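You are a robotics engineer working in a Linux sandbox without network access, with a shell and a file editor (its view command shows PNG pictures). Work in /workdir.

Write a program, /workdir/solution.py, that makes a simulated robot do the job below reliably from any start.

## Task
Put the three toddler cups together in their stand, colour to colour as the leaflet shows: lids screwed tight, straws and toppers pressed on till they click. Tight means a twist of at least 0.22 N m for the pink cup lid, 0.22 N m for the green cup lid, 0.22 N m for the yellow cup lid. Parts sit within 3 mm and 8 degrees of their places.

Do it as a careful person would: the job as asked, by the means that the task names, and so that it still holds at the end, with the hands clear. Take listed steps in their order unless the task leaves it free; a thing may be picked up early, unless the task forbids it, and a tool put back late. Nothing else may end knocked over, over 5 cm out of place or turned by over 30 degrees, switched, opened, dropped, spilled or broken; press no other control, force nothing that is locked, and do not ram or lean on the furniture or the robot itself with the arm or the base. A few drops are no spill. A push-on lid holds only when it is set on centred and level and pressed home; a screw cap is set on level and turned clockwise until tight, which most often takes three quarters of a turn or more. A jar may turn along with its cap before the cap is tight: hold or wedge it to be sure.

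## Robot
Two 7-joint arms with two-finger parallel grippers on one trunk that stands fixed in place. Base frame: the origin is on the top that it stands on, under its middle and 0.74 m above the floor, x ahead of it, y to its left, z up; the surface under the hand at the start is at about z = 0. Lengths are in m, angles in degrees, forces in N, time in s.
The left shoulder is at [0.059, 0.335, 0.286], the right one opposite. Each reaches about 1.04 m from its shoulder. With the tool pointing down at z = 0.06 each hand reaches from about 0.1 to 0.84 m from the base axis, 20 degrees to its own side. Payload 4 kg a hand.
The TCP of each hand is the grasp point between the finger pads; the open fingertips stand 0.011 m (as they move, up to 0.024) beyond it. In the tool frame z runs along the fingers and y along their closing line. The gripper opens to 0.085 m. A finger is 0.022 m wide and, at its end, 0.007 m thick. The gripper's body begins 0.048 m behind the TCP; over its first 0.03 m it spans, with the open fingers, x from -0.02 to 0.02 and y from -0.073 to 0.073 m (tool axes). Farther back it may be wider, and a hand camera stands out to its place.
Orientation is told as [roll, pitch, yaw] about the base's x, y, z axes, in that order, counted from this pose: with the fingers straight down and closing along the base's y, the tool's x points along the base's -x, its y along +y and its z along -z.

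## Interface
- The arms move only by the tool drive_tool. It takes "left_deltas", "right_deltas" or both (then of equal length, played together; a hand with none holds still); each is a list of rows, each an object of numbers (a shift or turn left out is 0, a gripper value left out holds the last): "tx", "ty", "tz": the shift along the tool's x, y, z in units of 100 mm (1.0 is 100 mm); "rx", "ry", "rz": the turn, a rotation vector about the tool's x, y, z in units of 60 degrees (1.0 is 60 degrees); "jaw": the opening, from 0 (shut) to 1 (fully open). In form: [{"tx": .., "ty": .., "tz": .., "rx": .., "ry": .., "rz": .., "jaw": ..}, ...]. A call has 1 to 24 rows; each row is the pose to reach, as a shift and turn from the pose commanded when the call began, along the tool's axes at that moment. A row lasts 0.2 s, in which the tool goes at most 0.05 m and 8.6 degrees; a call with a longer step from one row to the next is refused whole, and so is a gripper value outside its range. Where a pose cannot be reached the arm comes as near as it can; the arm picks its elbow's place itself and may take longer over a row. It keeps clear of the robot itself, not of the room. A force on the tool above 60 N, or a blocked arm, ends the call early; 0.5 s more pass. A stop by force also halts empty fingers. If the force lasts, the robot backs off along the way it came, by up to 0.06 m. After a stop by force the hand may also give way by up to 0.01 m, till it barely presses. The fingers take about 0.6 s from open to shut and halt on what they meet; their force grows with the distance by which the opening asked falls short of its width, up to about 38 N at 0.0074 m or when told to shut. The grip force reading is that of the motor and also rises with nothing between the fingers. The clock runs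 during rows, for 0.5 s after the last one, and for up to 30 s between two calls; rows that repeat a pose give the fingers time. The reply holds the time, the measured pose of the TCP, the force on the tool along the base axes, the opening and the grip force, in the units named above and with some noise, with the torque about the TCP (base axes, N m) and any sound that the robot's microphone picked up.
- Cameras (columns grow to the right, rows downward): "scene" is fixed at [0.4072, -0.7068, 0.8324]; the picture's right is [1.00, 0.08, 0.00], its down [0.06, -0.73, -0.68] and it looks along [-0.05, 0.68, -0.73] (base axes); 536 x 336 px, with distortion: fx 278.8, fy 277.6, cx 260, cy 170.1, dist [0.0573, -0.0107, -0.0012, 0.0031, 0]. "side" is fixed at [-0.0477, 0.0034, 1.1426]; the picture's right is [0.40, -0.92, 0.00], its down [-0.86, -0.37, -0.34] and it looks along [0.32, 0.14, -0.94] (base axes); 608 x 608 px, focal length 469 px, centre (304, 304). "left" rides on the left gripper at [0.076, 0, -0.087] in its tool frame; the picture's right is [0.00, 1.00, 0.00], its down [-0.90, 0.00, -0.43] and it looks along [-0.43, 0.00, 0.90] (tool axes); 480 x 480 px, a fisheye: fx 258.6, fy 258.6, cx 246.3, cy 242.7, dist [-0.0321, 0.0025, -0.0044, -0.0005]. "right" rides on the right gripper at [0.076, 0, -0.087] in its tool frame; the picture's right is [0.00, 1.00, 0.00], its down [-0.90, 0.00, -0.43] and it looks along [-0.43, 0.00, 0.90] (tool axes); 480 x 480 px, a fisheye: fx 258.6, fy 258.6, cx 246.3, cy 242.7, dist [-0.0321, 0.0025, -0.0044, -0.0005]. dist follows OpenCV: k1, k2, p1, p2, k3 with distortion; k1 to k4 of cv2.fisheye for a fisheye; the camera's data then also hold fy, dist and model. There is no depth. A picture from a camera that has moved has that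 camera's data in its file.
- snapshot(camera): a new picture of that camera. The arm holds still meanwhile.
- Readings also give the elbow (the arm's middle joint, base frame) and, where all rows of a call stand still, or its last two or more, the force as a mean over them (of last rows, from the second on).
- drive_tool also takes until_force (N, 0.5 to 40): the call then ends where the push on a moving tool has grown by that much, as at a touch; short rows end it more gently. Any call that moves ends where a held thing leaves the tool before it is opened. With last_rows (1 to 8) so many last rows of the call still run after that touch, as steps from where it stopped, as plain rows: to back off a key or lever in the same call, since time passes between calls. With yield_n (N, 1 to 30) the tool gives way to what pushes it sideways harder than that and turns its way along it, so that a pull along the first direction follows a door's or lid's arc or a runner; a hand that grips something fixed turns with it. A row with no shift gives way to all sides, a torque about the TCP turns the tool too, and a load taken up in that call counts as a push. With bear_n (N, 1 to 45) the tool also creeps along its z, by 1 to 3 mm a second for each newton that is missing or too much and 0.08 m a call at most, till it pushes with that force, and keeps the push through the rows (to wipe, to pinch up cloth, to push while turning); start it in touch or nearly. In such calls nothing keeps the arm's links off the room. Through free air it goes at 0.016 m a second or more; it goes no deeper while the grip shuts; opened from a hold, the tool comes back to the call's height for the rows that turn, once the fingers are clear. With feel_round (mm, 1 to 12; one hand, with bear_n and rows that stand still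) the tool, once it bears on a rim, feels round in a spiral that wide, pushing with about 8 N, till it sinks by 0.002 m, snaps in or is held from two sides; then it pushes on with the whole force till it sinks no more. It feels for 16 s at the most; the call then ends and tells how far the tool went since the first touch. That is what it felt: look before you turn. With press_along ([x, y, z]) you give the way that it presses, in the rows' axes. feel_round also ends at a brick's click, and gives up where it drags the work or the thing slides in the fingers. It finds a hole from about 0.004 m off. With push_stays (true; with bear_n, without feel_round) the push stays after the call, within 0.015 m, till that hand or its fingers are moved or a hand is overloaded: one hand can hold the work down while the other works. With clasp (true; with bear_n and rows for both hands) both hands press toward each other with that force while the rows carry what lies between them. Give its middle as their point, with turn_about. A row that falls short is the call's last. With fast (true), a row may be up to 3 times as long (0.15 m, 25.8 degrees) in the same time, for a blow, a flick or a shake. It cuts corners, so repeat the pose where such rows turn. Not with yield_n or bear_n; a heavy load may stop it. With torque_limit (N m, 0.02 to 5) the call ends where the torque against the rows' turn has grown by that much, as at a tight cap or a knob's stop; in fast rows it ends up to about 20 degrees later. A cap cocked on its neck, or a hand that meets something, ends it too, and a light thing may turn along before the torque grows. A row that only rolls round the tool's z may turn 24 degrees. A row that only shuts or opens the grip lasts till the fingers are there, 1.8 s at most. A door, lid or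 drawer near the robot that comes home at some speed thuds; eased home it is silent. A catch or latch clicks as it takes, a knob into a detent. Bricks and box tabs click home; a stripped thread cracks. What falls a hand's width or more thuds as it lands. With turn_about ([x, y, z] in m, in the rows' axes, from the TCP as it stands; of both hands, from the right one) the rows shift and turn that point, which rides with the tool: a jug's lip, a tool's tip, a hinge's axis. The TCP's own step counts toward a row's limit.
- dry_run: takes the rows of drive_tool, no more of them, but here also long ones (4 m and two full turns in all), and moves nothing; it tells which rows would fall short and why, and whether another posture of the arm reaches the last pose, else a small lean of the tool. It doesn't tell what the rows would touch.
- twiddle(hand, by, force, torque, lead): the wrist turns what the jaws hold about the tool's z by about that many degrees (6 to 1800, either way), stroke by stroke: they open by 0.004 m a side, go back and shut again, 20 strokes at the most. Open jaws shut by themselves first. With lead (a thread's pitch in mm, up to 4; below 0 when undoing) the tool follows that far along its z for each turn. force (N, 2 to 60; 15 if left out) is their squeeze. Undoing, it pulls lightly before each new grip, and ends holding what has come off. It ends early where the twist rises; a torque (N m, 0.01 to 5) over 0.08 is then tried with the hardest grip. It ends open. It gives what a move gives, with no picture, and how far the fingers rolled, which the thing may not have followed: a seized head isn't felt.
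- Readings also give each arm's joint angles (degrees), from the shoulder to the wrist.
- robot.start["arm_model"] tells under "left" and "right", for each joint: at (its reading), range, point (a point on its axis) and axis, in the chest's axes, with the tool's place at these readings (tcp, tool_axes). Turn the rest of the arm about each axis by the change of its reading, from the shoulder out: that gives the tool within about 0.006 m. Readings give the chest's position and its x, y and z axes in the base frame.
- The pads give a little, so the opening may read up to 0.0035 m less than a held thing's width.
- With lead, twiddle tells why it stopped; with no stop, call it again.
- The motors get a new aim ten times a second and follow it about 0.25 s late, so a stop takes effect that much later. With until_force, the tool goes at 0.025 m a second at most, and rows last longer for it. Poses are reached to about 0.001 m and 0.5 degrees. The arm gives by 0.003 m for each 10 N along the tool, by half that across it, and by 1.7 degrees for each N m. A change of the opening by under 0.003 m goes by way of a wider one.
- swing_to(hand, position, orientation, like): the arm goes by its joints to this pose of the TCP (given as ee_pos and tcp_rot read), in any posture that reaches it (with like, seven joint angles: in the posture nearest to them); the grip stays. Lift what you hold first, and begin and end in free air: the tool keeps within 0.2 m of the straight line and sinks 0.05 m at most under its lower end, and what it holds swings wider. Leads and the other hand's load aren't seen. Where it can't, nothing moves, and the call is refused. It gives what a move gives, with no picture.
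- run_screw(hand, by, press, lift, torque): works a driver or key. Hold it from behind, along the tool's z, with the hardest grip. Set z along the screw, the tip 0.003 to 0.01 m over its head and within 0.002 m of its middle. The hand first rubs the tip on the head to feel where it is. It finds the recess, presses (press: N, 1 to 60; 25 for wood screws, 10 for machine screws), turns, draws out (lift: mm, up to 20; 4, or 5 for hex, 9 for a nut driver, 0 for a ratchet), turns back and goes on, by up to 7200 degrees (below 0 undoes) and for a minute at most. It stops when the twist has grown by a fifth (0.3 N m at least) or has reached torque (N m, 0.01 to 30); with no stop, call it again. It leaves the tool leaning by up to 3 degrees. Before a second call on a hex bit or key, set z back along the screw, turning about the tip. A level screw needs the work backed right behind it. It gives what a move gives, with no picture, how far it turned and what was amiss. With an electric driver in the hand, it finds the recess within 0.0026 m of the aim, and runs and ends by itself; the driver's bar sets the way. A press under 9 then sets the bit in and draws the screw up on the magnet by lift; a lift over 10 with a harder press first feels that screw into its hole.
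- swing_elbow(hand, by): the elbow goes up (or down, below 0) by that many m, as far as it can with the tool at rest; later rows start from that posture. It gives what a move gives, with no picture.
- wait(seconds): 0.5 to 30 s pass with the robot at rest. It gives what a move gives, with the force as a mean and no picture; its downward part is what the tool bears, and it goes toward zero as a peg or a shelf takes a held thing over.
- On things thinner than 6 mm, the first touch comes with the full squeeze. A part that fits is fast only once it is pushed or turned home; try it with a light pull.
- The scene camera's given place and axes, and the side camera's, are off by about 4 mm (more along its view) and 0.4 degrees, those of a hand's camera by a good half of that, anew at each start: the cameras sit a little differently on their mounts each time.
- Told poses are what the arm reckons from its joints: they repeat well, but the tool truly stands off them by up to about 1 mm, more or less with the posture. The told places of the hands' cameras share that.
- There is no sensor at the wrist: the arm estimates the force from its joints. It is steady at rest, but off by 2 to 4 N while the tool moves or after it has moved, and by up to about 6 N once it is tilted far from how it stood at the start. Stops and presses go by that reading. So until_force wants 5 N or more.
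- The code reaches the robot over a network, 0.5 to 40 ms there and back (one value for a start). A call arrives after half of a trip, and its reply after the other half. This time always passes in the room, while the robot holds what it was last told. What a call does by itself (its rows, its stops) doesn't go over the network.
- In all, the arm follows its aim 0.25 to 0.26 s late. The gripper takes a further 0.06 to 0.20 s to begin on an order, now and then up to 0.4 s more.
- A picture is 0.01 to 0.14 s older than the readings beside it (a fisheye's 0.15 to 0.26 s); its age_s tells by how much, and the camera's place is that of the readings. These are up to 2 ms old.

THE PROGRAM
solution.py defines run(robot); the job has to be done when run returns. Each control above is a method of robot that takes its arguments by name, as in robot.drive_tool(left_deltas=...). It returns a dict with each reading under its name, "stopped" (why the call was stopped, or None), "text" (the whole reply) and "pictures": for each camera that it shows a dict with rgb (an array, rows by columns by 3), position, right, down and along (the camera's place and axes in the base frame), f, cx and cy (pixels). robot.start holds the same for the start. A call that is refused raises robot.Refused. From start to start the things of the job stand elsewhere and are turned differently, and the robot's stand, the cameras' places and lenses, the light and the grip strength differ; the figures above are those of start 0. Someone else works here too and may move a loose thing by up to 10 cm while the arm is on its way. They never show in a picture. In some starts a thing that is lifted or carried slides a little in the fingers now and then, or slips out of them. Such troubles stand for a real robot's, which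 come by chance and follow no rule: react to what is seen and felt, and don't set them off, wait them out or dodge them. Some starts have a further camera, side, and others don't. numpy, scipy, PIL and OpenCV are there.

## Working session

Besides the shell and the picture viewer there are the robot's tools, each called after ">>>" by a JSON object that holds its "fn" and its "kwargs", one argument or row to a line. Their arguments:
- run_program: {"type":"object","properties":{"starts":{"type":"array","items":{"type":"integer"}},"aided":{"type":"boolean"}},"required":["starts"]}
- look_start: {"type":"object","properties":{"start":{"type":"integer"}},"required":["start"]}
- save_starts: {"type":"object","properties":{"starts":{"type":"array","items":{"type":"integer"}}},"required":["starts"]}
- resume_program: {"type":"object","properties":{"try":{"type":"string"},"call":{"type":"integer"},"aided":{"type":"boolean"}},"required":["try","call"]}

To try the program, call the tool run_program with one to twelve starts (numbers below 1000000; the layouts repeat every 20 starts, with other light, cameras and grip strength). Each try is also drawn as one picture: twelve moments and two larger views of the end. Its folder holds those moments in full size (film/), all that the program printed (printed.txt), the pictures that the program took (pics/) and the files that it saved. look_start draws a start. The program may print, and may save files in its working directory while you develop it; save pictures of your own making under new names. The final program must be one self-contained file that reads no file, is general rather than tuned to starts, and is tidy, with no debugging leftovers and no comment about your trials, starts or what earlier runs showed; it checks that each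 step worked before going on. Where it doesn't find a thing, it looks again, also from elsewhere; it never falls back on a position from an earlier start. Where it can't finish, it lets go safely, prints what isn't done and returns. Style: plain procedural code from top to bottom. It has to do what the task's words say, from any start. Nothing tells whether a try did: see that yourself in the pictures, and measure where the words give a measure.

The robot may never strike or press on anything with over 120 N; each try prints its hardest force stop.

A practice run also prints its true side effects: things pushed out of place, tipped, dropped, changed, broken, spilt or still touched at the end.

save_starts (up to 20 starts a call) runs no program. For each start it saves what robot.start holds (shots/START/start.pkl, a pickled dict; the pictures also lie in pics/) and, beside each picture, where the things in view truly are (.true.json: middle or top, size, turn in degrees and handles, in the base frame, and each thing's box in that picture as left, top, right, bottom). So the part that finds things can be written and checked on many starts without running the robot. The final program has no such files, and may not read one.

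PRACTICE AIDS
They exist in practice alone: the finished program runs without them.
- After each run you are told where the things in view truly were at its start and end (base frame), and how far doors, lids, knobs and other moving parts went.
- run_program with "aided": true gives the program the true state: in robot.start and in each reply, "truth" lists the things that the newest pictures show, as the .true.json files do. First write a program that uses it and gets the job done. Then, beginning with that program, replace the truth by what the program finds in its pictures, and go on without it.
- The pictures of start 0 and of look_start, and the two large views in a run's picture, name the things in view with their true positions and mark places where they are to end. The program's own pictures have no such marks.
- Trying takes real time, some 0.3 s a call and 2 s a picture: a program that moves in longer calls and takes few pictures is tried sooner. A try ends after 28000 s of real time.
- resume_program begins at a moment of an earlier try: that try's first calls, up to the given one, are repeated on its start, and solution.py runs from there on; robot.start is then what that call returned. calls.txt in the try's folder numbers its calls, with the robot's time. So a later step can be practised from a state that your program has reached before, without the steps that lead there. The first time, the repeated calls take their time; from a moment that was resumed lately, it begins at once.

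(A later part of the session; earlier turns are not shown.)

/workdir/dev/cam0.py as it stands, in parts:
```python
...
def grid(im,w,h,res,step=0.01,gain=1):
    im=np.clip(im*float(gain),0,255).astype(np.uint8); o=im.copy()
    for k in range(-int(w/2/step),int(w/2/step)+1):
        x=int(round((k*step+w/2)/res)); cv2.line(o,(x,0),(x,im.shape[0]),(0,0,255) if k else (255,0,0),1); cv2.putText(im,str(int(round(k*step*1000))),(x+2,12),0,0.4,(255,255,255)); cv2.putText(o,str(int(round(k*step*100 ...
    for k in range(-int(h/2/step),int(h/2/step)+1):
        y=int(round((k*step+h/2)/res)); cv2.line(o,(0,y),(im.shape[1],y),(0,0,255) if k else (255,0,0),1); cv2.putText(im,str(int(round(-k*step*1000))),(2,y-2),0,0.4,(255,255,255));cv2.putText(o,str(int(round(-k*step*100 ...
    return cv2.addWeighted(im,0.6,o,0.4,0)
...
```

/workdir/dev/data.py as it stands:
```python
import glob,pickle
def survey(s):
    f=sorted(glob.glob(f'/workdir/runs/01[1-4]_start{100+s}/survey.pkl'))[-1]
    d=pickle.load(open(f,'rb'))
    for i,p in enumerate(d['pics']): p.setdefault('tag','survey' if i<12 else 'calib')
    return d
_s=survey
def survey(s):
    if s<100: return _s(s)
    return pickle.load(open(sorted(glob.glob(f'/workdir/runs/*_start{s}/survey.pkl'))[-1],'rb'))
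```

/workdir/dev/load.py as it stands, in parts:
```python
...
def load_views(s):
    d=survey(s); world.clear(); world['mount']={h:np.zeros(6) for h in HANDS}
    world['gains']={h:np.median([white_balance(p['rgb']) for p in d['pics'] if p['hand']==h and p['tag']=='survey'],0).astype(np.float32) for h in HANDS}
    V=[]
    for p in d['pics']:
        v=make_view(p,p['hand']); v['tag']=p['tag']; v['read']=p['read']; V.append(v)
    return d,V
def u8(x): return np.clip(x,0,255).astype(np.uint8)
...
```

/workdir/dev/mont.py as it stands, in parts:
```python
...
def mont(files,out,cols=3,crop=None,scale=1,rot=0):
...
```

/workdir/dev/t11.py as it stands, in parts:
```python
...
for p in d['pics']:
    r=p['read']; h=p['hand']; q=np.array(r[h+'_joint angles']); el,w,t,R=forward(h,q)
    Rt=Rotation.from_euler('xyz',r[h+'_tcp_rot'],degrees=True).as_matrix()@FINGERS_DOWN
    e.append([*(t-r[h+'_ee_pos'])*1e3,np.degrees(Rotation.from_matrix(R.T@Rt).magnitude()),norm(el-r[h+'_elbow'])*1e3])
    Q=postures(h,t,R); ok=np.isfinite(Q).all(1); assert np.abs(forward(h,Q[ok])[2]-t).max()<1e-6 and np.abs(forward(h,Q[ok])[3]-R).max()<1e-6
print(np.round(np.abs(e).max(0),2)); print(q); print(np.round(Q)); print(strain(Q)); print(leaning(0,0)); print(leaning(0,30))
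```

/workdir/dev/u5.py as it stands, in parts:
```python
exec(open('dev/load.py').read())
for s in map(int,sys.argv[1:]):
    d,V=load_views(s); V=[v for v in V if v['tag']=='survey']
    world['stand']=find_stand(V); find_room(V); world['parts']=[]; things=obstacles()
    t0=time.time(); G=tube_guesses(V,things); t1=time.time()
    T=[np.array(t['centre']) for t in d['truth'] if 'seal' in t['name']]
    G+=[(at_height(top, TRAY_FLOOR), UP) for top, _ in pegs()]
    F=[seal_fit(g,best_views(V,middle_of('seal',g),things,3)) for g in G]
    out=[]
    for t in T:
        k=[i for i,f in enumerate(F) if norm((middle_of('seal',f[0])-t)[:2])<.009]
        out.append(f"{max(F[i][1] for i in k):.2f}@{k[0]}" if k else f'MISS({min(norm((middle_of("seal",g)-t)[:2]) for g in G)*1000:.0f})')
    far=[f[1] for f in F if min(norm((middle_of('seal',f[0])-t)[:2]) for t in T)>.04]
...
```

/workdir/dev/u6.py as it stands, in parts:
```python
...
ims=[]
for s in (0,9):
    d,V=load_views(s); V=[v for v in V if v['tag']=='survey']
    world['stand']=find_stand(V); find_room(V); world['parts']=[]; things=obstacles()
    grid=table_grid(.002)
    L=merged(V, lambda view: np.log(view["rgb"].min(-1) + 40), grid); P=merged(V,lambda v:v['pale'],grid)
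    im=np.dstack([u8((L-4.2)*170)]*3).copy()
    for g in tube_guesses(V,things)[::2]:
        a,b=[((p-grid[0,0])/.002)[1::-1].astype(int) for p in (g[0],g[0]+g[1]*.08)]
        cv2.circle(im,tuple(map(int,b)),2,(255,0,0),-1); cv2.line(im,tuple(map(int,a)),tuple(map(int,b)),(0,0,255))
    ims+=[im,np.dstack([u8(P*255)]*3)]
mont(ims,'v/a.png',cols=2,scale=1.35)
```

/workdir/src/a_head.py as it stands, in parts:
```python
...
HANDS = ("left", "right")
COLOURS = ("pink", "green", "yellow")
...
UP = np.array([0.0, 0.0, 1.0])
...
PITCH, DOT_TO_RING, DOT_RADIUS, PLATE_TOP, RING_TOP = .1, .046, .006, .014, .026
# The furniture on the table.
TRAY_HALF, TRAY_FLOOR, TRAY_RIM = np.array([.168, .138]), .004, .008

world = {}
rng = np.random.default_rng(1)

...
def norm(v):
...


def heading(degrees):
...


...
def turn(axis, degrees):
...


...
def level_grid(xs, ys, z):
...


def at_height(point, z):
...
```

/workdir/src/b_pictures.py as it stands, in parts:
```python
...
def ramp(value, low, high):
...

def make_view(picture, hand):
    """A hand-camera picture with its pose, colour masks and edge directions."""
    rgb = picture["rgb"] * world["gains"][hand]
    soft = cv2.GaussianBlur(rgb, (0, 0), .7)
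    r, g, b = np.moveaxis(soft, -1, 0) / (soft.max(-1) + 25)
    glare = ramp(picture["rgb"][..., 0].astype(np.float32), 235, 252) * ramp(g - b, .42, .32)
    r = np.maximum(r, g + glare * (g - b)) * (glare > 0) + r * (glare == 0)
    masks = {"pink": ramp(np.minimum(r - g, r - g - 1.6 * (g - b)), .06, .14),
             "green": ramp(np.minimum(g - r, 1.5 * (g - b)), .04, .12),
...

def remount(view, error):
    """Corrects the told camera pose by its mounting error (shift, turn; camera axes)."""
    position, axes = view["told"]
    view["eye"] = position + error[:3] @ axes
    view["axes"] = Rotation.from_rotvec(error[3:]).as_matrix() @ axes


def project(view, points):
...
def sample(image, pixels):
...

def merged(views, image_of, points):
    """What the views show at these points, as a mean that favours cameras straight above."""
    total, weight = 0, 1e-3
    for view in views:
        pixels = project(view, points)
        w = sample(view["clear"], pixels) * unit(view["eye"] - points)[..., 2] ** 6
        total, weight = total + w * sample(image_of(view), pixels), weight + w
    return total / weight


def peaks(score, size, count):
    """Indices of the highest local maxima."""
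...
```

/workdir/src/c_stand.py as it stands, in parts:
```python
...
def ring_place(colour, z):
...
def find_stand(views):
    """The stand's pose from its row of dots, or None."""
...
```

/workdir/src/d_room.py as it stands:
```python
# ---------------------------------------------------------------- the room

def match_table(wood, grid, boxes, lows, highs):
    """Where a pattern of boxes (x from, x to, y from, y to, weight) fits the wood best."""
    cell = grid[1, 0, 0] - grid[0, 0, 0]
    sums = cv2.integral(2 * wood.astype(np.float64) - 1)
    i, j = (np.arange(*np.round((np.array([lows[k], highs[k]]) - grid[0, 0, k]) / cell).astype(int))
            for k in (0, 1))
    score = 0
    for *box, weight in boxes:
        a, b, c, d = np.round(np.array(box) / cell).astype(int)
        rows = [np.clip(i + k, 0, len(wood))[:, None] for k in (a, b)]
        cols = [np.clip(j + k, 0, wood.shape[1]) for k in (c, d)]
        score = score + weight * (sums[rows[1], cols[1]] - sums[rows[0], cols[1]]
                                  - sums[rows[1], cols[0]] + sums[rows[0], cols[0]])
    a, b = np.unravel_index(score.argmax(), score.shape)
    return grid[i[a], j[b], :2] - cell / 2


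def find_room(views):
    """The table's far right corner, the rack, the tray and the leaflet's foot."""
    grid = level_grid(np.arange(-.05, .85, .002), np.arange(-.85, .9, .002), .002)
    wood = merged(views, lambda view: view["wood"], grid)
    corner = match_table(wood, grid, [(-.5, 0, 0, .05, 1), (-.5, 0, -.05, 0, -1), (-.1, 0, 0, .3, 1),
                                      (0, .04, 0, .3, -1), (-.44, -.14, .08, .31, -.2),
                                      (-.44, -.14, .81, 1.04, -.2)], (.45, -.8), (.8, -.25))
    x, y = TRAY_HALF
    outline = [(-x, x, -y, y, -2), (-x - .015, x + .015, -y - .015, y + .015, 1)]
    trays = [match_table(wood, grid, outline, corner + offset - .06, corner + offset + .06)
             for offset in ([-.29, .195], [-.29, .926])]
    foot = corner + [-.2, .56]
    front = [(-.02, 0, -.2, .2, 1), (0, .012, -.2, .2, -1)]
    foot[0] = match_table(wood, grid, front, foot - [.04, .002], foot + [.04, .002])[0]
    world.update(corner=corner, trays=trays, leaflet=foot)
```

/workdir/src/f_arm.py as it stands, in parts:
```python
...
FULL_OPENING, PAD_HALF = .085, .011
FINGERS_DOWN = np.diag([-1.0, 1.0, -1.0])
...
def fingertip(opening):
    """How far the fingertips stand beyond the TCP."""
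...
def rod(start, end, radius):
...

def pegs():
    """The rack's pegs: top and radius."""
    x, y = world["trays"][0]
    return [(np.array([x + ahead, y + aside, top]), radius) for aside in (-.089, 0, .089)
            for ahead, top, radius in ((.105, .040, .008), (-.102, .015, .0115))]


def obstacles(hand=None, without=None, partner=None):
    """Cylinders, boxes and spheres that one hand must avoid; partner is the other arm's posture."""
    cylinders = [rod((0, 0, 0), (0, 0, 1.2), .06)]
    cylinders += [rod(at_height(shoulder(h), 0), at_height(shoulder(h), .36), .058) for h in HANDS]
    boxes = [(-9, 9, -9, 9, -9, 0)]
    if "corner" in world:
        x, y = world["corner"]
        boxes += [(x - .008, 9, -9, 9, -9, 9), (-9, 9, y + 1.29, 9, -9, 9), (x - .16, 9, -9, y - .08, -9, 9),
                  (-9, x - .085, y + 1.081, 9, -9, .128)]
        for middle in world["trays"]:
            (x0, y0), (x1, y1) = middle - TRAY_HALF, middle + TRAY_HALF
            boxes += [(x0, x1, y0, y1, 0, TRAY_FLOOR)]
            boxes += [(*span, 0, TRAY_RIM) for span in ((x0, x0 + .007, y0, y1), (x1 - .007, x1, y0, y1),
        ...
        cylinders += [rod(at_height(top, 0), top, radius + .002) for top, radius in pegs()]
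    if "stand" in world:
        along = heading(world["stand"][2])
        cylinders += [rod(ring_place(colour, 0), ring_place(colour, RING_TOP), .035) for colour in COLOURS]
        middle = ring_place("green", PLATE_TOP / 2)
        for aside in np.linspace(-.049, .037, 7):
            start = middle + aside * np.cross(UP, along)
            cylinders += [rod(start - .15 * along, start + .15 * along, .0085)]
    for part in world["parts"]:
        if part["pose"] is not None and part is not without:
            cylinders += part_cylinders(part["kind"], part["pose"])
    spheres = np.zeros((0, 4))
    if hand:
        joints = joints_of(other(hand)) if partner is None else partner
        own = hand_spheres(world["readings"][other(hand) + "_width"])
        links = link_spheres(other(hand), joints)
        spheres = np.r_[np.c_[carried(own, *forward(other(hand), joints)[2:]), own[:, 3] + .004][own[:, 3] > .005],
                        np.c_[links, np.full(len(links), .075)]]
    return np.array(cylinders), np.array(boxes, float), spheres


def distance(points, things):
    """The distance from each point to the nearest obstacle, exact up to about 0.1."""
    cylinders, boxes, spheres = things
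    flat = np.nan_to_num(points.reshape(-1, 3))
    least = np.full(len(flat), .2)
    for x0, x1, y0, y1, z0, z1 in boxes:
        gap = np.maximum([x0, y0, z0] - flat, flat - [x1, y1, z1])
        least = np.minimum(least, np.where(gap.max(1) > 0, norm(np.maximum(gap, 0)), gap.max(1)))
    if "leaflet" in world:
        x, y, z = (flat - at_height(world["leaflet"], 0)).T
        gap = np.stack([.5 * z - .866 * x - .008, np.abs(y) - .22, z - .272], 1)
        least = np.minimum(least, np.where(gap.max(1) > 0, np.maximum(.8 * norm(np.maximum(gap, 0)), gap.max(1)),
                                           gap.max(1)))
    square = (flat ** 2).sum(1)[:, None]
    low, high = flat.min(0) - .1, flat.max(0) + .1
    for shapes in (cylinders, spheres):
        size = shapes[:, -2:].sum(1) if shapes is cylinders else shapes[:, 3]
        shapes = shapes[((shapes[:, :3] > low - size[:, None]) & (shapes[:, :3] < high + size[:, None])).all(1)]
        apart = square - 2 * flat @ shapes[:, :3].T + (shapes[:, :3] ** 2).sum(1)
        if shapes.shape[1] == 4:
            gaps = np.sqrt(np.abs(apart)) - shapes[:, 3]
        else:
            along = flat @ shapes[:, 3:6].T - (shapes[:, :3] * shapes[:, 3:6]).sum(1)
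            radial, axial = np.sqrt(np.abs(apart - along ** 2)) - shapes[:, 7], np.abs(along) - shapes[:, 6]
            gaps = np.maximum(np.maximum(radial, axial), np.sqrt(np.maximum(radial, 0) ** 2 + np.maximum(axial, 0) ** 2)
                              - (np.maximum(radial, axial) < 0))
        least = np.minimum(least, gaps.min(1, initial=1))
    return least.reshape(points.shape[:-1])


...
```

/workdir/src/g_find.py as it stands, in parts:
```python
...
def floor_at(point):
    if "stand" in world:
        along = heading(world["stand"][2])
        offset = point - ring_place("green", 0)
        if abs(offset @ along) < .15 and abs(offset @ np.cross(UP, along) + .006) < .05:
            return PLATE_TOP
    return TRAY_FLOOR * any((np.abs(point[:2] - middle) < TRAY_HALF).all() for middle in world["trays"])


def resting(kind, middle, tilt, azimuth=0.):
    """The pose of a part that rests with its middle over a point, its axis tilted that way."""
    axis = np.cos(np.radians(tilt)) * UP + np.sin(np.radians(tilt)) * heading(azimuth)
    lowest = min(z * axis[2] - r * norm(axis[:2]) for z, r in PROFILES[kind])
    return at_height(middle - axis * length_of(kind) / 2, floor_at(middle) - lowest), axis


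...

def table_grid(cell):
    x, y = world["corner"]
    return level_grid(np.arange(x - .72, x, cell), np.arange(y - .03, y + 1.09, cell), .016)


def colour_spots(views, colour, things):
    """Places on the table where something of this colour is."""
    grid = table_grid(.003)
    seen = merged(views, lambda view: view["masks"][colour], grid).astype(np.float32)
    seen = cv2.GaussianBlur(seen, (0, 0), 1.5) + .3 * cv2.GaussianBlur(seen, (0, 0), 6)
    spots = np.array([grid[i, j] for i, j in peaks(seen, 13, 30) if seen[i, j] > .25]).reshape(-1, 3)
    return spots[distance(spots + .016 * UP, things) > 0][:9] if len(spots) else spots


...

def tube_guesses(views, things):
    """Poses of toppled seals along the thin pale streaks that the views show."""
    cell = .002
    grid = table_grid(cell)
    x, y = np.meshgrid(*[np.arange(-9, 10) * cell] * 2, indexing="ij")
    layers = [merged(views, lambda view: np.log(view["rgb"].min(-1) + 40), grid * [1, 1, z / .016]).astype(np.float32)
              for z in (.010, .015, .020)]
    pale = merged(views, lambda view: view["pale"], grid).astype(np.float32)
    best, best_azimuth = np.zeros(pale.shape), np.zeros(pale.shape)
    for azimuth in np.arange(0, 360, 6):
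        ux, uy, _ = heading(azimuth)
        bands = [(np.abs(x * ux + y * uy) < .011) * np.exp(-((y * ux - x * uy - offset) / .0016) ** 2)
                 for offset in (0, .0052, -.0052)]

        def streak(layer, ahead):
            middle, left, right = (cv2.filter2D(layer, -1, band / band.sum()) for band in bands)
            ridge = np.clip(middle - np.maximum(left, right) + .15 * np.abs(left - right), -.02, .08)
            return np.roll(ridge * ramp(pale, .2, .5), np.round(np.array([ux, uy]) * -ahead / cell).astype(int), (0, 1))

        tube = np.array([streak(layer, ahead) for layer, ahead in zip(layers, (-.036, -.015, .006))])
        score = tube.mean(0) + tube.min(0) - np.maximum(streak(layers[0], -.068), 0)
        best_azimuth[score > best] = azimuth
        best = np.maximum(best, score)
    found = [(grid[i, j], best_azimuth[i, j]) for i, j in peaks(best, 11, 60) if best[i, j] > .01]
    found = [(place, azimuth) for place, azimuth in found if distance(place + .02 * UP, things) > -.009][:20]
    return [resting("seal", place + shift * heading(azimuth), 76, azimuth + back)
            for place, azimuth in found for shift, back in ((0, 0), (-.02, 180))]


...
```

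```bash
cd /workdir && python3 - <<'E'
s=open('src/b_pictures.py').read()
a=s.index('def make_view'); b=s.index('def remount')
s=s[:a]+'''def camera_axes(picture):
    u, _, v = np.linalg.svd(np.array([picture["right"], picture["down"], picture["along"]]))
    return u @ v


def tool_pose(hand, readings=None):
    readings = readings or world["readings"]
    turned = Rotation.from_euler("xyz", readings[hand + "_tcp_rot"], degrees=True).as_matrix()
    return np.array(readings[hand + "_ee_pos"]), turned @ FINGERS_DOWN


def clear_of_hand(view, soft, readings):
    """The pixels that show neither the hand itself nor the rim of the lens."""
    dark = (soft.max(-1) < 62) & (np.ptp(soft, axis=-1) < 28)
    labels, _ = ndimage.label(cv2.morphologyEx(dark.astype(np.uint8), cv2.MORPH_OPEN, np.ones((3, 3))))
    rim = np.unique(np.r_[labels[0], labels[-1], labels[:, 0], labels[:, -1]])
    hidden = cv2.morphologyEx(np.isin(labels, rim[rim > 0]).astype(np.uint8), cv2.MORPH_CLOSE, np.ones((9, 9)))
    tcp, axes = tool_pose(view["hand"], readings)
    opening = readings[view["hand"] + "_width"]
    for side in (1, -1):
        pad = np.array([(x, side * (opening / 2 + y), fingertip(opening) - z)
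                        for x in (-PAD_HALF, PAD_HALF) for y in (0, .007) for z in (0, .02, .04)])
        cv2.fillConvexPoly(hidden, cv2.convexHull(np.round(project(view, tcp + pad @ axes.T)).astype(np.int32)), 1)
    hidden[norm(np.indices(hidden.shape).transpose(1, 2, 0) - view["centre"][::-1]) > view["focal"][0]] = 1
    return 1 - cv2.dilate(hidden, np.ones((5, 5))).astype(np.float32)


def make_view(hand, picture, readings):
    """A hand-camera picture with its pose, colour masks and edge directions."""
    axes = camera_axes(picture)
    view = {"hand": hand, "source": (hand, picture, readings), "rgb": picture["rgb"] * world["gains"][hand],
            "told": (readings[hand + "_ee_pos"] + world["lever"][hand] @ axes, axes), "dist": picture["dist"],
            "focal": np.array([picture["f"], picture["fy"]]), "centre": np.array([picture["cx"], picture["cy"]])}
    remount(view, world["mount"][hand])
    soft = cv2.GaussianBlur(view["rgb"], (0, 0), .7)
    view["clear"] = clear_of_hand(view, soft, readings)

    r, g, b = np.moveaxis(soft, -1, 0) / (soft.max(-1) + 25)
    view["pale"] = ramp(np.ptp([r, g, b], axis=0), .3, .15) * ramp(soft.max(-1), 70, 100)
    glare = ramp(picture["rgb"][..., 0].astype(np.float32), 235, 252) * ramp(g - b, .42, .32)
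    r = np.where(glare > 0, np.maximum(r, g + glare * (g - b)), r)
    pink = ramp(np.minimum(r - g, r - g - 1.6 * (g - b)), .06, .14)
    yellow = ramp(g - b - 1.75 * (r - g), -.01, .08) * ramp(r - g, -.03, 0) * ramp(g - b, .14, .22)
    view["masks"] = {"pink": pink, "green": ramp(np.minimum(g - r, 1.5 * (g - b)), .04, .12), "yellow": yellow}
    view["wood"] = ramp(r - g, .04, .08) * ramp(g - b, .07, .12) * (1 - yellow) * (1 - pink)

    log = np.log(soft + 30)
    gx, gy = cv2.Sobel(log, -1, 1, 0) / 8, cv2.Sobel(log, -1, 0, 1) / 8
    strength = (gx * gx + gy * gy).sum(-1) + .016 ** 2
    edges = np.dstack([(gx * gx - gy * gy).sum(-1), 2 * (gx * gy).sum(-1)])
    view["edges"] = edges * (view["clear"] / strength)[..., None]
    view["soft edges"] = 1.3 * cv2.GaussianBlur(view["edges"], (0, 0), 1.3)
    return view


'''+s[b:]
s=s.replace('''def merged(views, image_of, points):''','''def behind_leaflet(eye, points):
    if "leaflet" not in world:
        return np.zeros(points.shape[:-1], bool)
    foot = at_height(world["leaflet"], 0)
    near, far = (eye - foot) @ LEAFLET_FACE, (points - foot) @ LEAFLET_FACE
    crossing = eye - foot + (near / (near - far + 1e-9))[..., None] * (points - eye)
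    return (near * far < 0) & (np.abs(crossing[..., 1]) < LEAFLET_HALF) & (crossing[..., 2] < LEAFLET_TOP)


def merged(views, image_of, points):''')
s=s.replace('''[..., 2] ** 6
''','''[..., 2] ** 6
        w *= ~behind_leaflet(view["eye"], points)
''')
s=s.replace('total, weight = 0, 1e-3','total, weight = 0, 1e-4')
open('src/b_pictures.py','w').write(s)
s=open('src/a_head.py').read()
s=s.replace('''.004, .008

world''','''.004, .008
LEAFLET_FACE, LEAFLET_HALF, LEAFLET_TOP = np.array([-.866, 0, .5]), .22, .272

world''')
open('src/a_head.py','w').write(s)
s=open('src/f_arm.py').read()
s=s.replace('''        x, y, z = (flat - at_height(world["leaflet"], 0)).T
        gap = np.stack([.5 * z - .866 * x - .008, np.abs(y) - .22, z - .272], 1)
''','''        off = flat - at_height(world["leaflet"], 0)
        gap = np.c_[off @ LEAFLET_FACE - .008, np.abs(off[:, 1]) - LEAFLET_HALF, off[:, 2] - LEAFLET_TOP]
''')
open('src/f_arm.py','w').write(s)
s=open('src/g_find.py').read()
s=s.replace('np.clip(middle - np.maximum(left, right) + .15 * np.abs(left - right), -.02, .08)','np.arctan(20 * (middle - np.maximum(left, right) + .15 * np.abs(left - right)))')
s=s.replace('''    found = [(grid[i, j], best_azimuth[i, j]) for i, j in peaks(best, 11, 60) if best[i, j] > .01]
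    found = [(place, azimuth) for place, azimuth in found if distance(place + .02 * UP, things) > -.009][:20]
''','''    found = [(grid[i, j], best_azimuth[i, j]) for i, j in peaks(best, 11, 200) if best[i, j] > .05]
    found = [(place, azimuth) for place, azimuth in found if distance(place + .02 * UP, things) > -.009][:20]
''')
open('src/g_find.py','w').write(s)
s=open('dev/load.py').read()
s=s.replace('''    V=[]
    for p in d['pics']:
        v=make_view(p,p['hand'])''','''    V=[]; world['lever']={h:np.array([0,-.031,-.1112]) for h in HANDS}
    for p in d['pics']:
        v=make_view(p['hand'],p,p['read'])''')
open('dev/load.py','w').write(s)
E
cat > dev/u9.py <<'E'
exec(open('dev/load.py').read())
M=np.array([[0,1,0],[-.90267,0,-.43034],[-.43034,0,.90267]]); print(M@[.0758,0,-.087])
ims=[]
for s in (0,9,120):
    d,V=load_views(s)
    for v in V[0],V[-1]: ims.append(u8(np.where(v['clear'][...,None]>0,v['rgb'],v['rgb']*[1,1,.5]*2+[0,0,60])))
mont(ims,'v/b.png',cols=3)
E
python3 dev/u9.py; export OMP_NUM_THREADS=1 OPENBLAS_NUM_THREADS=1; (python3 dev/u5.py 0 1 2 3 4 5 6 7 8 9 > v/o1.txt 2>&1 &  python3 dev/u5.py 10 11 12 13 14 15 16 17 18 19 > v/o2.txt 2>&1; wait); cat v/o1.txt v/o2.txt
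```

```text
[ 0.     -0.031  -0.1112]
Traceback (most recent call last):
  File "/workdir/dev/u5.py", line 3, in <module>
    d,V=load_views(s); V=[v for v in V if v['tag']=='survey']
        ~~~~~~~~~~^^^
  File "<string>", line 11, in load_views
  File "/workdir/src/b_pictures.py", line 48, in make_view
    "told": (readings[hand + "_ee_pos"] + world["lever"][hand] @ axes, axes), "dist": picture["dist"],
             ~~~~~~~~^^^^^^^^^^^^^^^^^^
KeyError: 'left_ee_pos'
10 9s 5s ['0.57@6', '0.50@26', '0.46@25'] false 0.29 near 0.34 46
11 10s 5s ['0.50@14', '0.48@20', '0.51@38'] false 0.42 near 0.22 46
12 10s 5s ['0.59@12', '0.55@38', '0.44@16'] false 0.30 near 0.47 46
13 9s 4s ['0.50@16', '0.68@24', 'MISS(41)'] false 0.37 near 0.25 46
14 10s 5s ['MISS(58)', '0.62@20', '0.36@36'] false 0.39 near 0.21 46
15 11s 5s ['0.52@20', '0.49@32', '0.52@6'] false 0.28 near 0.13 46
16 10s 5s ['MISS(50)', '0.60@20', '0.65@18'] false 0.46 near 0.27 46
17 10s 4s ['0.45@17', '0.59@24', '0.36@38'] false 0.29 near 0.25 46
18 10s 5s ['0.58@20', '0.54@12', '0.52@22'] false 0.35 near 0.39 46
19 11s 5s ['0.47@23', '0.65@18', '0.52@20'] false 0.34 near 0.32 46Traceback (most recent call last):
  File "/workdir/dev/u9.py", line 5, in <module>
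    d,V=load_views(s)
        ~~~~~~~~~~^^^
  File "<string>", line 11, in load_views
  File "/workdir/src/b_pictures.py", line 48, in make_view
    "told": (readings[hand + "_ee_pos"] + world["lever"][hand] @ axes, axes), "dist": picture["dist"],
             ~~~~~~~~^^^^^^^^^^^^^^^^^^
KeyError: 'left_ee_pos'
```

View /workdir/v/b.png

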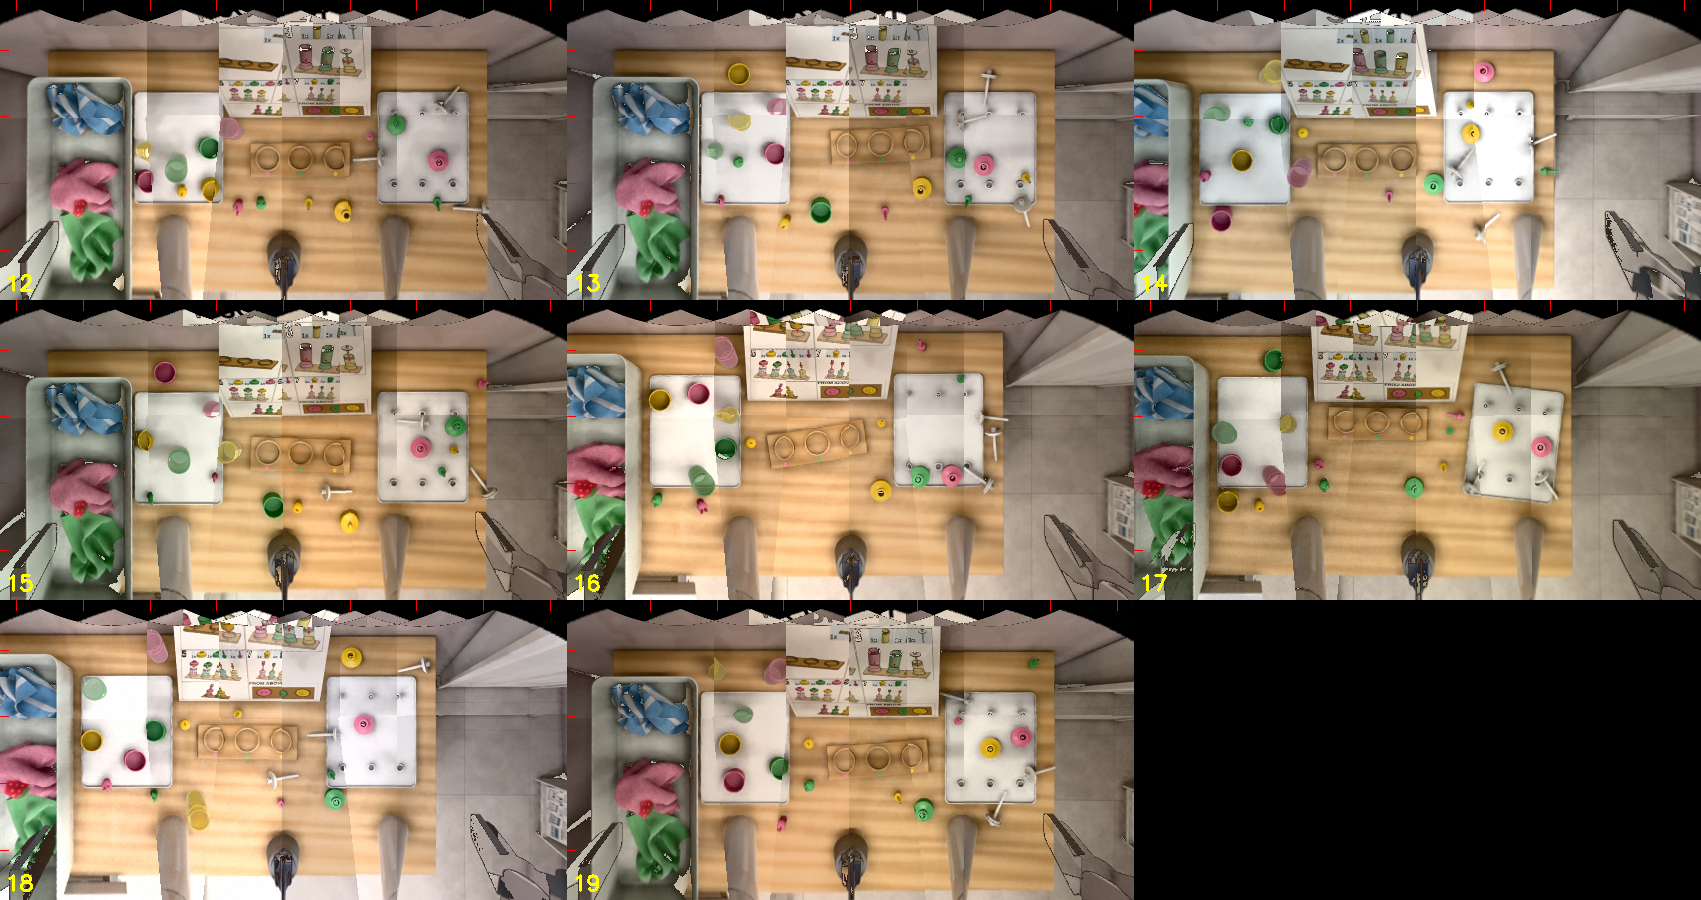

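```bash
cd /workdir && python3 - <<'E'
s=open('dev/load.py').read()
s=s.replace('''        v=make_view(p['hand']''','''        h=p['hand']
        if h+'_ee_pos' not in p['read']:
            M=np.array([[0,1,0],[-.90267,0,-.43034],[-.43034,0,.90267]]); A=camera_axes(p)
            p['read']={h+'_ee_pos':p['position']-world['lever'][h]@A,h+'_tcp_rot':Rotation.from_matrix(A.T@M@FINGERS_DOWN).as_euler('xyz',degrees=True),h+'_width':.085}
        v=make_view(p['hand']''')
open('dev/load.py','w').write(s)

open('src/d_room.py','w').write('''# ---------------------------------------------------------------- the room
# A tray is known by the x and y of its middle and by its heading.

def match_table(wood, middle, angle, boxes, reach):
    """Where near a point a turned pattern of boxes (x from, to, y from, to, weight) fits the wood best."""
    cell = .002
    steps = np.arange(-np.abs(boxes)[:, :4].max() - reach - .01, np.abs(boxes)[:, :4].max() + reach + .01, cell)
    grid = level_grid(steps, steps, 0) @ turn(UP, np.array(angle)).T + [*middle, 0]
    sums = cv2.integral(2 * sample(wood, (grid[..., 1::-1] + 1) / cell).astype(np.float64) - 1)
    i = np.flatnonzero(np.abs(steps) <= reach)
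    score = 0
    for *box, weight in boxes:
        a, b, c, d = (i + k for k in np.round(np.array(box) / cell).astype(int))
        score = score + weight * (sums[np.ix_(b, d)] - sums[np.ix_(a, d)] - sums[np.ix_(b, c)] + sums[np.ix_(a, c)])
    a, b = np.unravel_index(score.argmax(), score.shape)
    return score.max(), np.r_[grid[i[a], i[b], :2] - cell / 2, angle]


def find_room(views):
    """The table's far right corner, the rack, the tray and the leaflet's foot."""
    steps = np.arange(-1, 1, .002)
    wood = merged(views, lambda view: view["wood"], level_grid(steps, steps, .002)).astype(np.float32)
    edges = [(-.5, 0, 0, .05, 1), (-.5, 0, -.05, 0, -1), (-.1, 0, 0, .3, 1), (0, .04, 0, .3, -1),
             (-.44, -.14, .08, .31, -.2), (-.44, -.14, .81, 1.04, -.2)]
    corner = match_table(wood, (.62, -.52), 0, edges, .25)[1][:2]
    x, y = TRAY_HALF
    rim = [(-x, x, -y, y, -2), (-x - .015, x + .015, -y - .015, y + .015, 1)]
    trays = [max((match_table(wood, corner + offset, angle, rim, .08) for angle in range(-16, 17)),
                 key=lambda fit: fit[0])[1] for offset in ([-.29, .195], [-.29, .926])]
    front = [(-.02, 0, -.2, .2, 1), (0, .012, -.2, .2, -1)]
    foot = corner + [-.2, .56]
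    foot[0] = match_table(wood, foot, 0, front, .04)[1][0]
    world.update(corner=corner, trays=trays, leaflet=foot)


def on_tray(tray, point):
    """A point given in a tray's axes, in the base frame."""
    return at_height(tray, 0) + np.asarray(point) @ turn(UP, tray[2]).T
''')
s=open('src/f_arm.py').read()
s=s.replace('''    x, y = world["trays"][0]
    return [(np.array([x + ahead, y + aside, top]), radius) for''','''    return [(on_tray(world["trays"][0], [ahead, aside, top]), radius) for''')
a=s.index('    boxes = [(-9, 9, -9, 9, -9, 0)]'); b=s.index('    for part in world["parts"]:')
s=s[:a]+'''    boxes = [slab((-9, 9), (-9, 9), (-9, 0))]
    if "corner" in world:
        x, y = world["corner"]
        boxes += [slab((x - .008, 9), (-9, 9), (-9, 9)), slab((-9, 9), (y + 1.29, 9), (-9, 9)),
                  slab((x - .16, 9), (-9, y - .08), (-9, 9)), slab((-9, x - .085), (y + 1.081, 9), (-9, .128))]
        x, y = TRAY_HALF
        for tray in world["trays"]:
            boxes += [slab((-x, x), (-y, y), (0, TRAY_FLOOR), tray)]
            boxes += [slab(xs, ys, (0, TRAY_RIM), tray) for way in (1, -1) for xs, ys in
                      (((way * x, way * (x - .007)), (-y, y)), ((-x, x), (way * y, way * (y - .007))))]
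        cylinders += [rod(at_height(top, 0), top, radius + .002) for top, radius in pegs()]
    if "stand" in world:
        cylinders += [rod(ring_place(colour, 0), ring_place(colour, RING_TOP), .035) for colour in COLOURS]
        boxes += [slab((-.15, .15), (-.056, .044), (0, PLATE_TOP), world["stand"])]
'''+s[b:]
s=s.replace('''def pegs():''','''def slab(xs, ys, zs, frame=np.zeros(3)):
    """A box given by its spans in a frame (x, y, heading): middle, half sizes and axes."""
    spans = np.array([xs, ys, zs])
    return in_base(frame, spans.mean(1)), np.ptp(spans, axis=1) / 2, turn(UP, frame[2])


def pegs():''')
s=s.replace('np.array(boxes, float)','boxes')
s=s.replace('''    for x0, x1, y0, y1, z0, z1 in boxes:
        gap = np.maximum([x0, y0, z0] - flat, flat - [x1, y1, z1])
''','''    for middle, half, axes in boxes:
        gap = np.abs((flat - middle) @ axes) - half
''')
s=s.replace('on_tray(','in_base(')
open('src/f_arm.py','w').write(s)
s=open('src/d_room.py').read()
s=s[:s.index('\n\ndef on_tray')]
s=s.replace('grid = level_grid(steps, steps, 0) @ turn(UP, np.array(angle)).T + [*middle, 0]','grid = in_base(np.r_[middle, angle], level_grid(steps, steps, 0))')
open('src/d_room.py','w').write(s)
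s=open('src/a_head.py').read()
s=s.rstrip()+'''


def in_base(frame, point):
    """A point given in a frame on the table (x, y, heading), in the base frame."""
    return at_height(frame, 0) + np.asarray(point) @ turn(UP, frame[2]).T


def in_frame(frame, point):
    return (point - at_height(frame, 0)) @ turn(UP, frame[2])
'''
open('src/a_head.py','w').write(s)
s=open('src/g_find.py').read()
a=s.index('    if "stand" in world:'); b=s.index('def resting')
s=s[:a]+'''    if (np.abs(in_frame(world["stand"], point)[:2] + [0, .006]) < [.15, .05]).all():
        return PLATE_TOP
    return TRAY_FLOOR * any((np.abs(in_frame(tray, point)[:2]) < TRAY_HALF).all() for tray in world["trays"])


'''+s[b:]
open('src/g_find.py','w').write(s)
E
cat > dev/u10.py <<'E'
exec(open('dev/load.py').read())
ims=[]
for s in (0,5,11,17,9,14):
    d,V=load_views(s); V=[v for v in V if v['tag']=='survey']; t0=time.time()
    world['stand']=find_stand(V); find_room(V); print(s,time.time()-t0,world['corner'],world['trays'],world['leaflet'])
    v=V[6]; im=u8(np.where(v['clear'][...,None]>0,v['rgb'],v['rgb']*[1,1,.5]*2+[0,0,60])).copy()
    for top,r in pegs(): cv2.circle(im,tuple(map(int,project(v,top))),3,(255,0,0))
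    for a in(1,-1):
      for b in (1,-1): cv2.circle(im,tuple(map(int,project(v,in_base(world['trays'][0],[a*TRAY_HALF[0],b*TRAY_HALF[1],.004])))),3,(255,0,0))
    ims.append(im)
mont(ims,'v/b.png',cols=3)
E
rm v/b.png; python3 dev/u10.py
```

```text
0 3.83964467048645 [ 0.655 -0.463] [array([ 0.363, -0.268,  0.   ]), array([0.365, 0.467, 0.   ])] [0.454 0.097]
5 3.152968406677246 [ 0.605 -0.609] [array([ 0.3131, -0.42  ,  1.    ]), array([0.305, 0.315, 0.   ])] [ 0.398 -0.049]
11 3.3974053859710693 [ 0.647 -0.463] [array([ 0.3648, -0.2822, -1.    ]), array([0.357, 0.465, 0.   ])] [0.448 0.097]
17 3.6474616527557373 [ 0.649 -0.465] [array([ 0.3232, -0.2864, -6.    ]), array([0.355, 0.467, 0.   ])] [0.446 0.095]
9 3.541672706604004 [ 0.593 -0.411] [array([ 0.301, -0.216,  0.   ]), array([0.307, 0.521, 0.   ])] [0.398 0.149]
14 3.1875340938568115 [ 0.601 -0.407] [array([ 0.309, -0.212,  0.   ]), array([0.303, 0.517, 0.   ])] [0.396 0.153]
```

View /workdir/v/b.png

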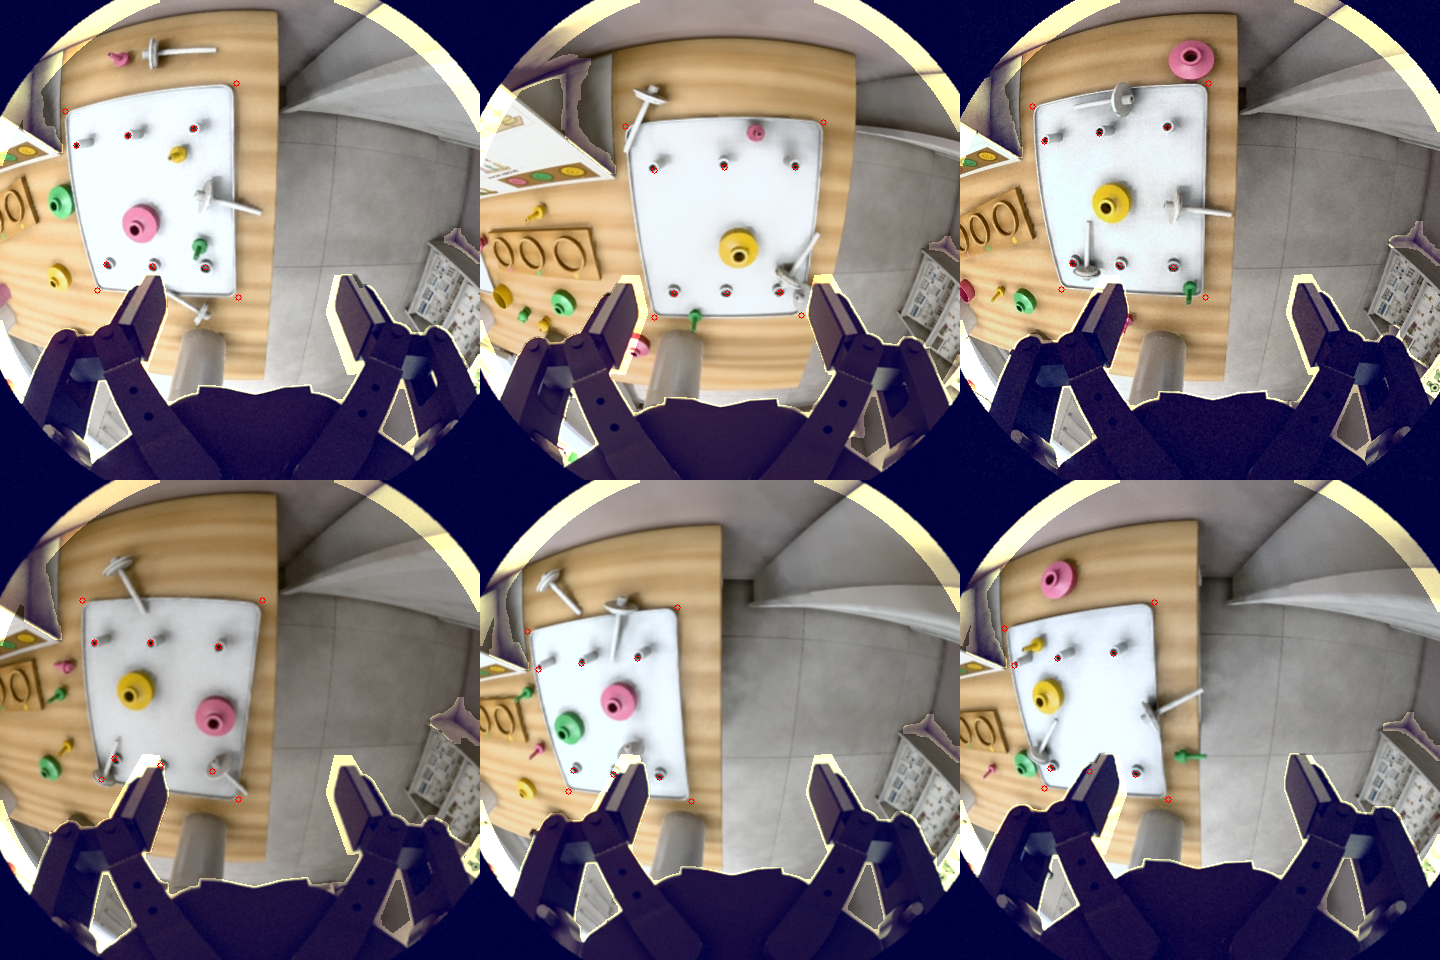

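```bash
cd /workdir && sed -i 's/for s in (0,9):/for s in (13,14,16,11):/; s/ims+=\[im,np.dstack(\[u8(P\*255)\]\*3)\]/ims+=[im]/' dev/u6.py && python3 dev/u6.py && echo ok
```

```text
ok
```

View /workdir/v/a.png

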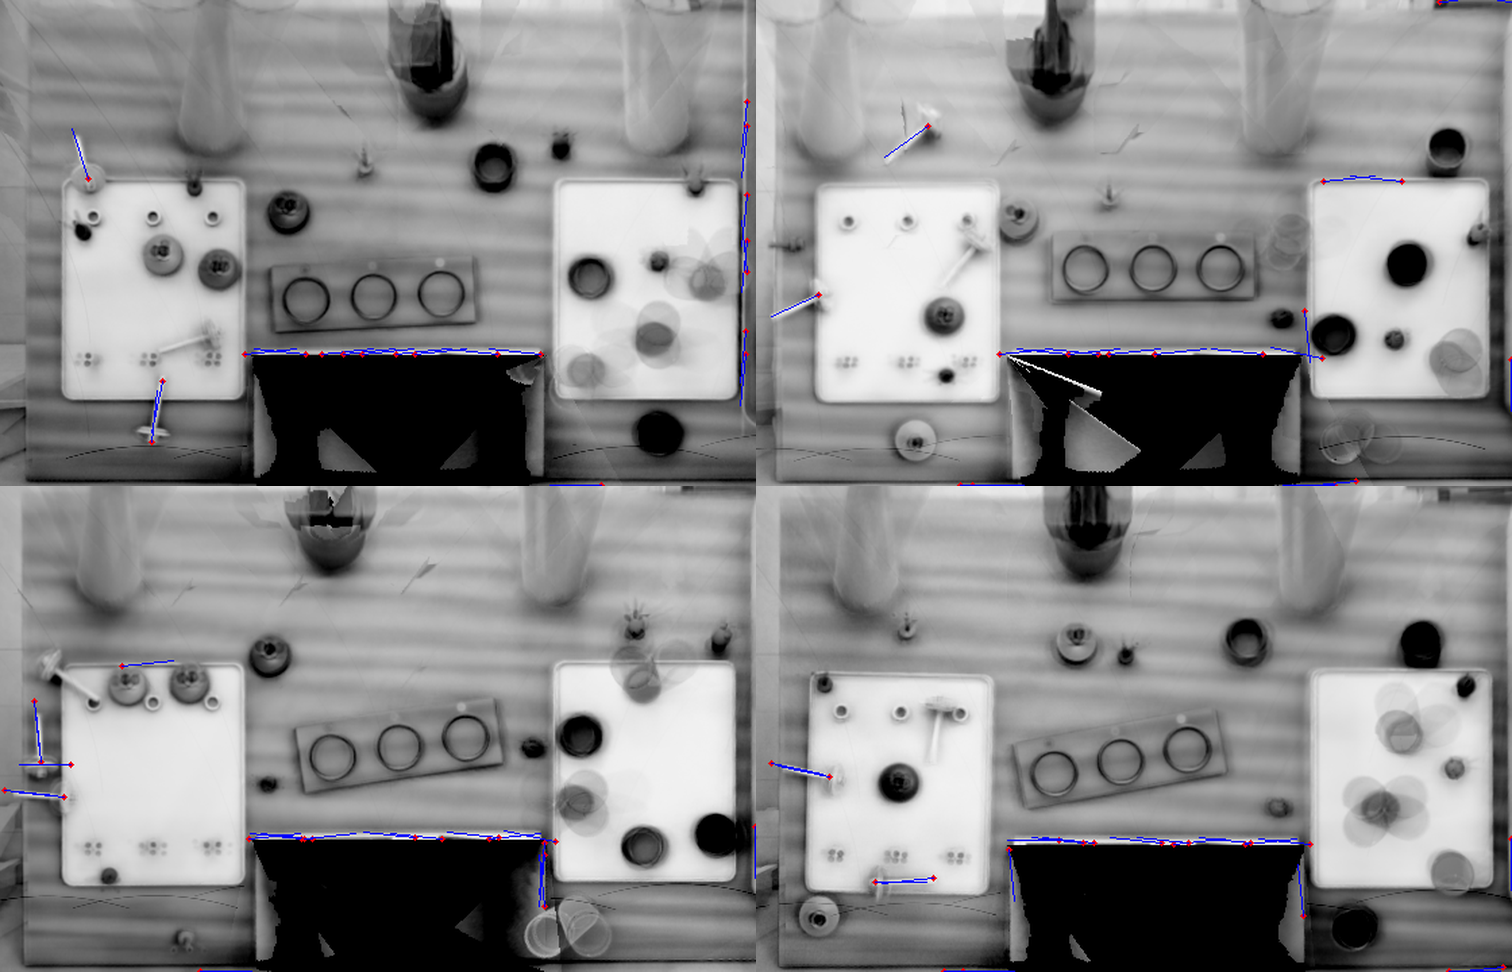

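```bash
cd /workdir && python3 - <<'E'
s=open('src/g_find.py').read()
a=s.index('def table_grid'); b=s.index('def colour_spots')
s=s[:a]+'''def table_grid(cell):
    """Points just over the table, and which of them lie in the open."""
    x, y = world["corner"]
    grid = level_grid(np.arange(x - .72, x + .04, cell), np.arange(y - .08, y + 1.12, cell), .016)
    off = grid[..., :2] - world["leaflet"]
    in_front = (off[..., 0] < -.004) | (np.abs(off[..., 1]) > LEAFLET_HALF + .004)
    return grid, in_front & (grid[..., 0] > x - .7) & (grid[..., 0] < x - .01) & (grid[..., 1] < y + 1.075)


'''+s[b:]
s=s.replace('''    grid = table_grid(.003)
    seen = merged(views, lambda view: view["masks"][colour], grid).astype(np.float32)
''','''    grid, free = table_grid(.003)
    seen = merged(views, lambda view: view["masks"][colour], grid).astype(np.float32) * free
''')
s=s.replace('    grid = table_grid(cell)\n','    grid, free = table_grid(cell)\n')
s=s.replace('''view["pale"], grid).astype(np.float32)
''','''view["pale"], grid).astype(np.float32) * free
''')
s=s.replace('''    found = [(grid[i, j], best_azimuth[i, j]) for i, j in peaks(best, 11, 200) if best[i, j] > .05]
    found = [(place, azimuth) for place, azimuth in found if distance(place + .02 * UP, things) > -.009][:20]
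''','''    found = [(grid[i, j], best_azimuth[i, j]) for i, j in peaks(best, 11, 20) if best[i, j] > .05]
''')
s=s.replace('def tube_guesses(views, things)','def tube_guesses(views)').replace('tube_guesses(views, things)','tube_guesses(views)')
open('src/g_find.py','w').write(s)
s=open('src/b_pictures.py').read()
s=s.replace('''    return 1 - cv2.dilate(hidden''','''    hidden[[0, -1]] = hidden[:, [0, -1]] = 1
    return 1 - cv2.dilate(hidden''')
open('src/b_pictures.py','w').write(s)
E
sed -i 's/tube_guesses(V,things)/tube_guesses(V)/' dev/u5.py dev/u6.py; sed -i 's/grid=table_grid(.002)/grid=table_grid(.002)[0]/' dev/u6.py
export OMP_NUM_THREADS=1 OPENBLAS_NUM_THREADS=1; (python3 dev/u5.py 0 1 2 3 4 5 6 7 8 9 > v/o1.txt 2>&1 &  python3 dev/u5.py 10 11 12 13 14 15 16 17 18 19 > v/o2.txt 2>&1; wait); cat v/o1.txt v/o2.txt
```

```text
0 11s 6s ['0.50@4', '0.48@2', '0.69@0'] false 0.31 near 0.20 46
1 10s 5s ['0.55@4', '0.48@6', '0.54@0'] false 0.22 near 0.23 46
2 11s 4s ['0.50@4', '0.46@32', '0.60@1'] false 0.23 near 0.36 46
3 10s 4s ['0.62@0', '0.44@32', '0.53@26'] false 0.25 near 0.46 46
4 8s 3s ['0.59@2', '0.47@0', '0.50@12'] false 0.33 near 0.29 46
5 9s 4s ['0.51@1', '0.49@36', '0.65@16'] false 0.24 near 0.23 46
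6 10s 4s ['0.46@6', '0.48@0', '0.54@3'] false 0.43 near 0.20 46
7 9s 4s ['0.67@0', '0.41@8', '0.45@6'] false 0.24 near 0.30 46
8 11s 5s ['0.52@1', '0.30@42', '0.47@14'] false 0.16 near 0.16 46
9 11s 5s ['MISS(44)', '0.51@16', '0.59@0'] false 0.36 near 0.19 46
10 11s 5s ['0.57@0', '0.50@4', '0.49@6'] false 0.24 near 0.34 46
11 11s 6s ['0.48@0', '0.48@2', '0.52@8'] false 0.24 near 0.21 46
12 10s 4s ['0.59@0', '0.55@14', '0.39@2'] false 0.23 near 0.48 46
13 10s 4s ['0.50@0', '0.68@8', 'MISS(40)'] false 0.21 near 0.26 46
14 8s 4s ['0.34@21', '0.58@0', '0.37@4'] false 0.26 near 0.21 46
15 8s 3s ['0.48@8', '0.49@22', '0.53@0'] false 0.23 near 0.14 46
16 10s 5s ['0.34@14', '0.61@2', '0.66@0'] false 0.19 near 0.26 46
17 10s 5s ['0.45@0', '0.59@6', '0.44@10'] false 0.22 near 0.24 46
18 11s 5s ['0.58@4', '0.54@0', '0.53@6'] false 0.29 near 0.39 46
19 11s 5s ['0.51@4', '0.69@0', '0.52@2'] false 0.22 near 0.32 46
```

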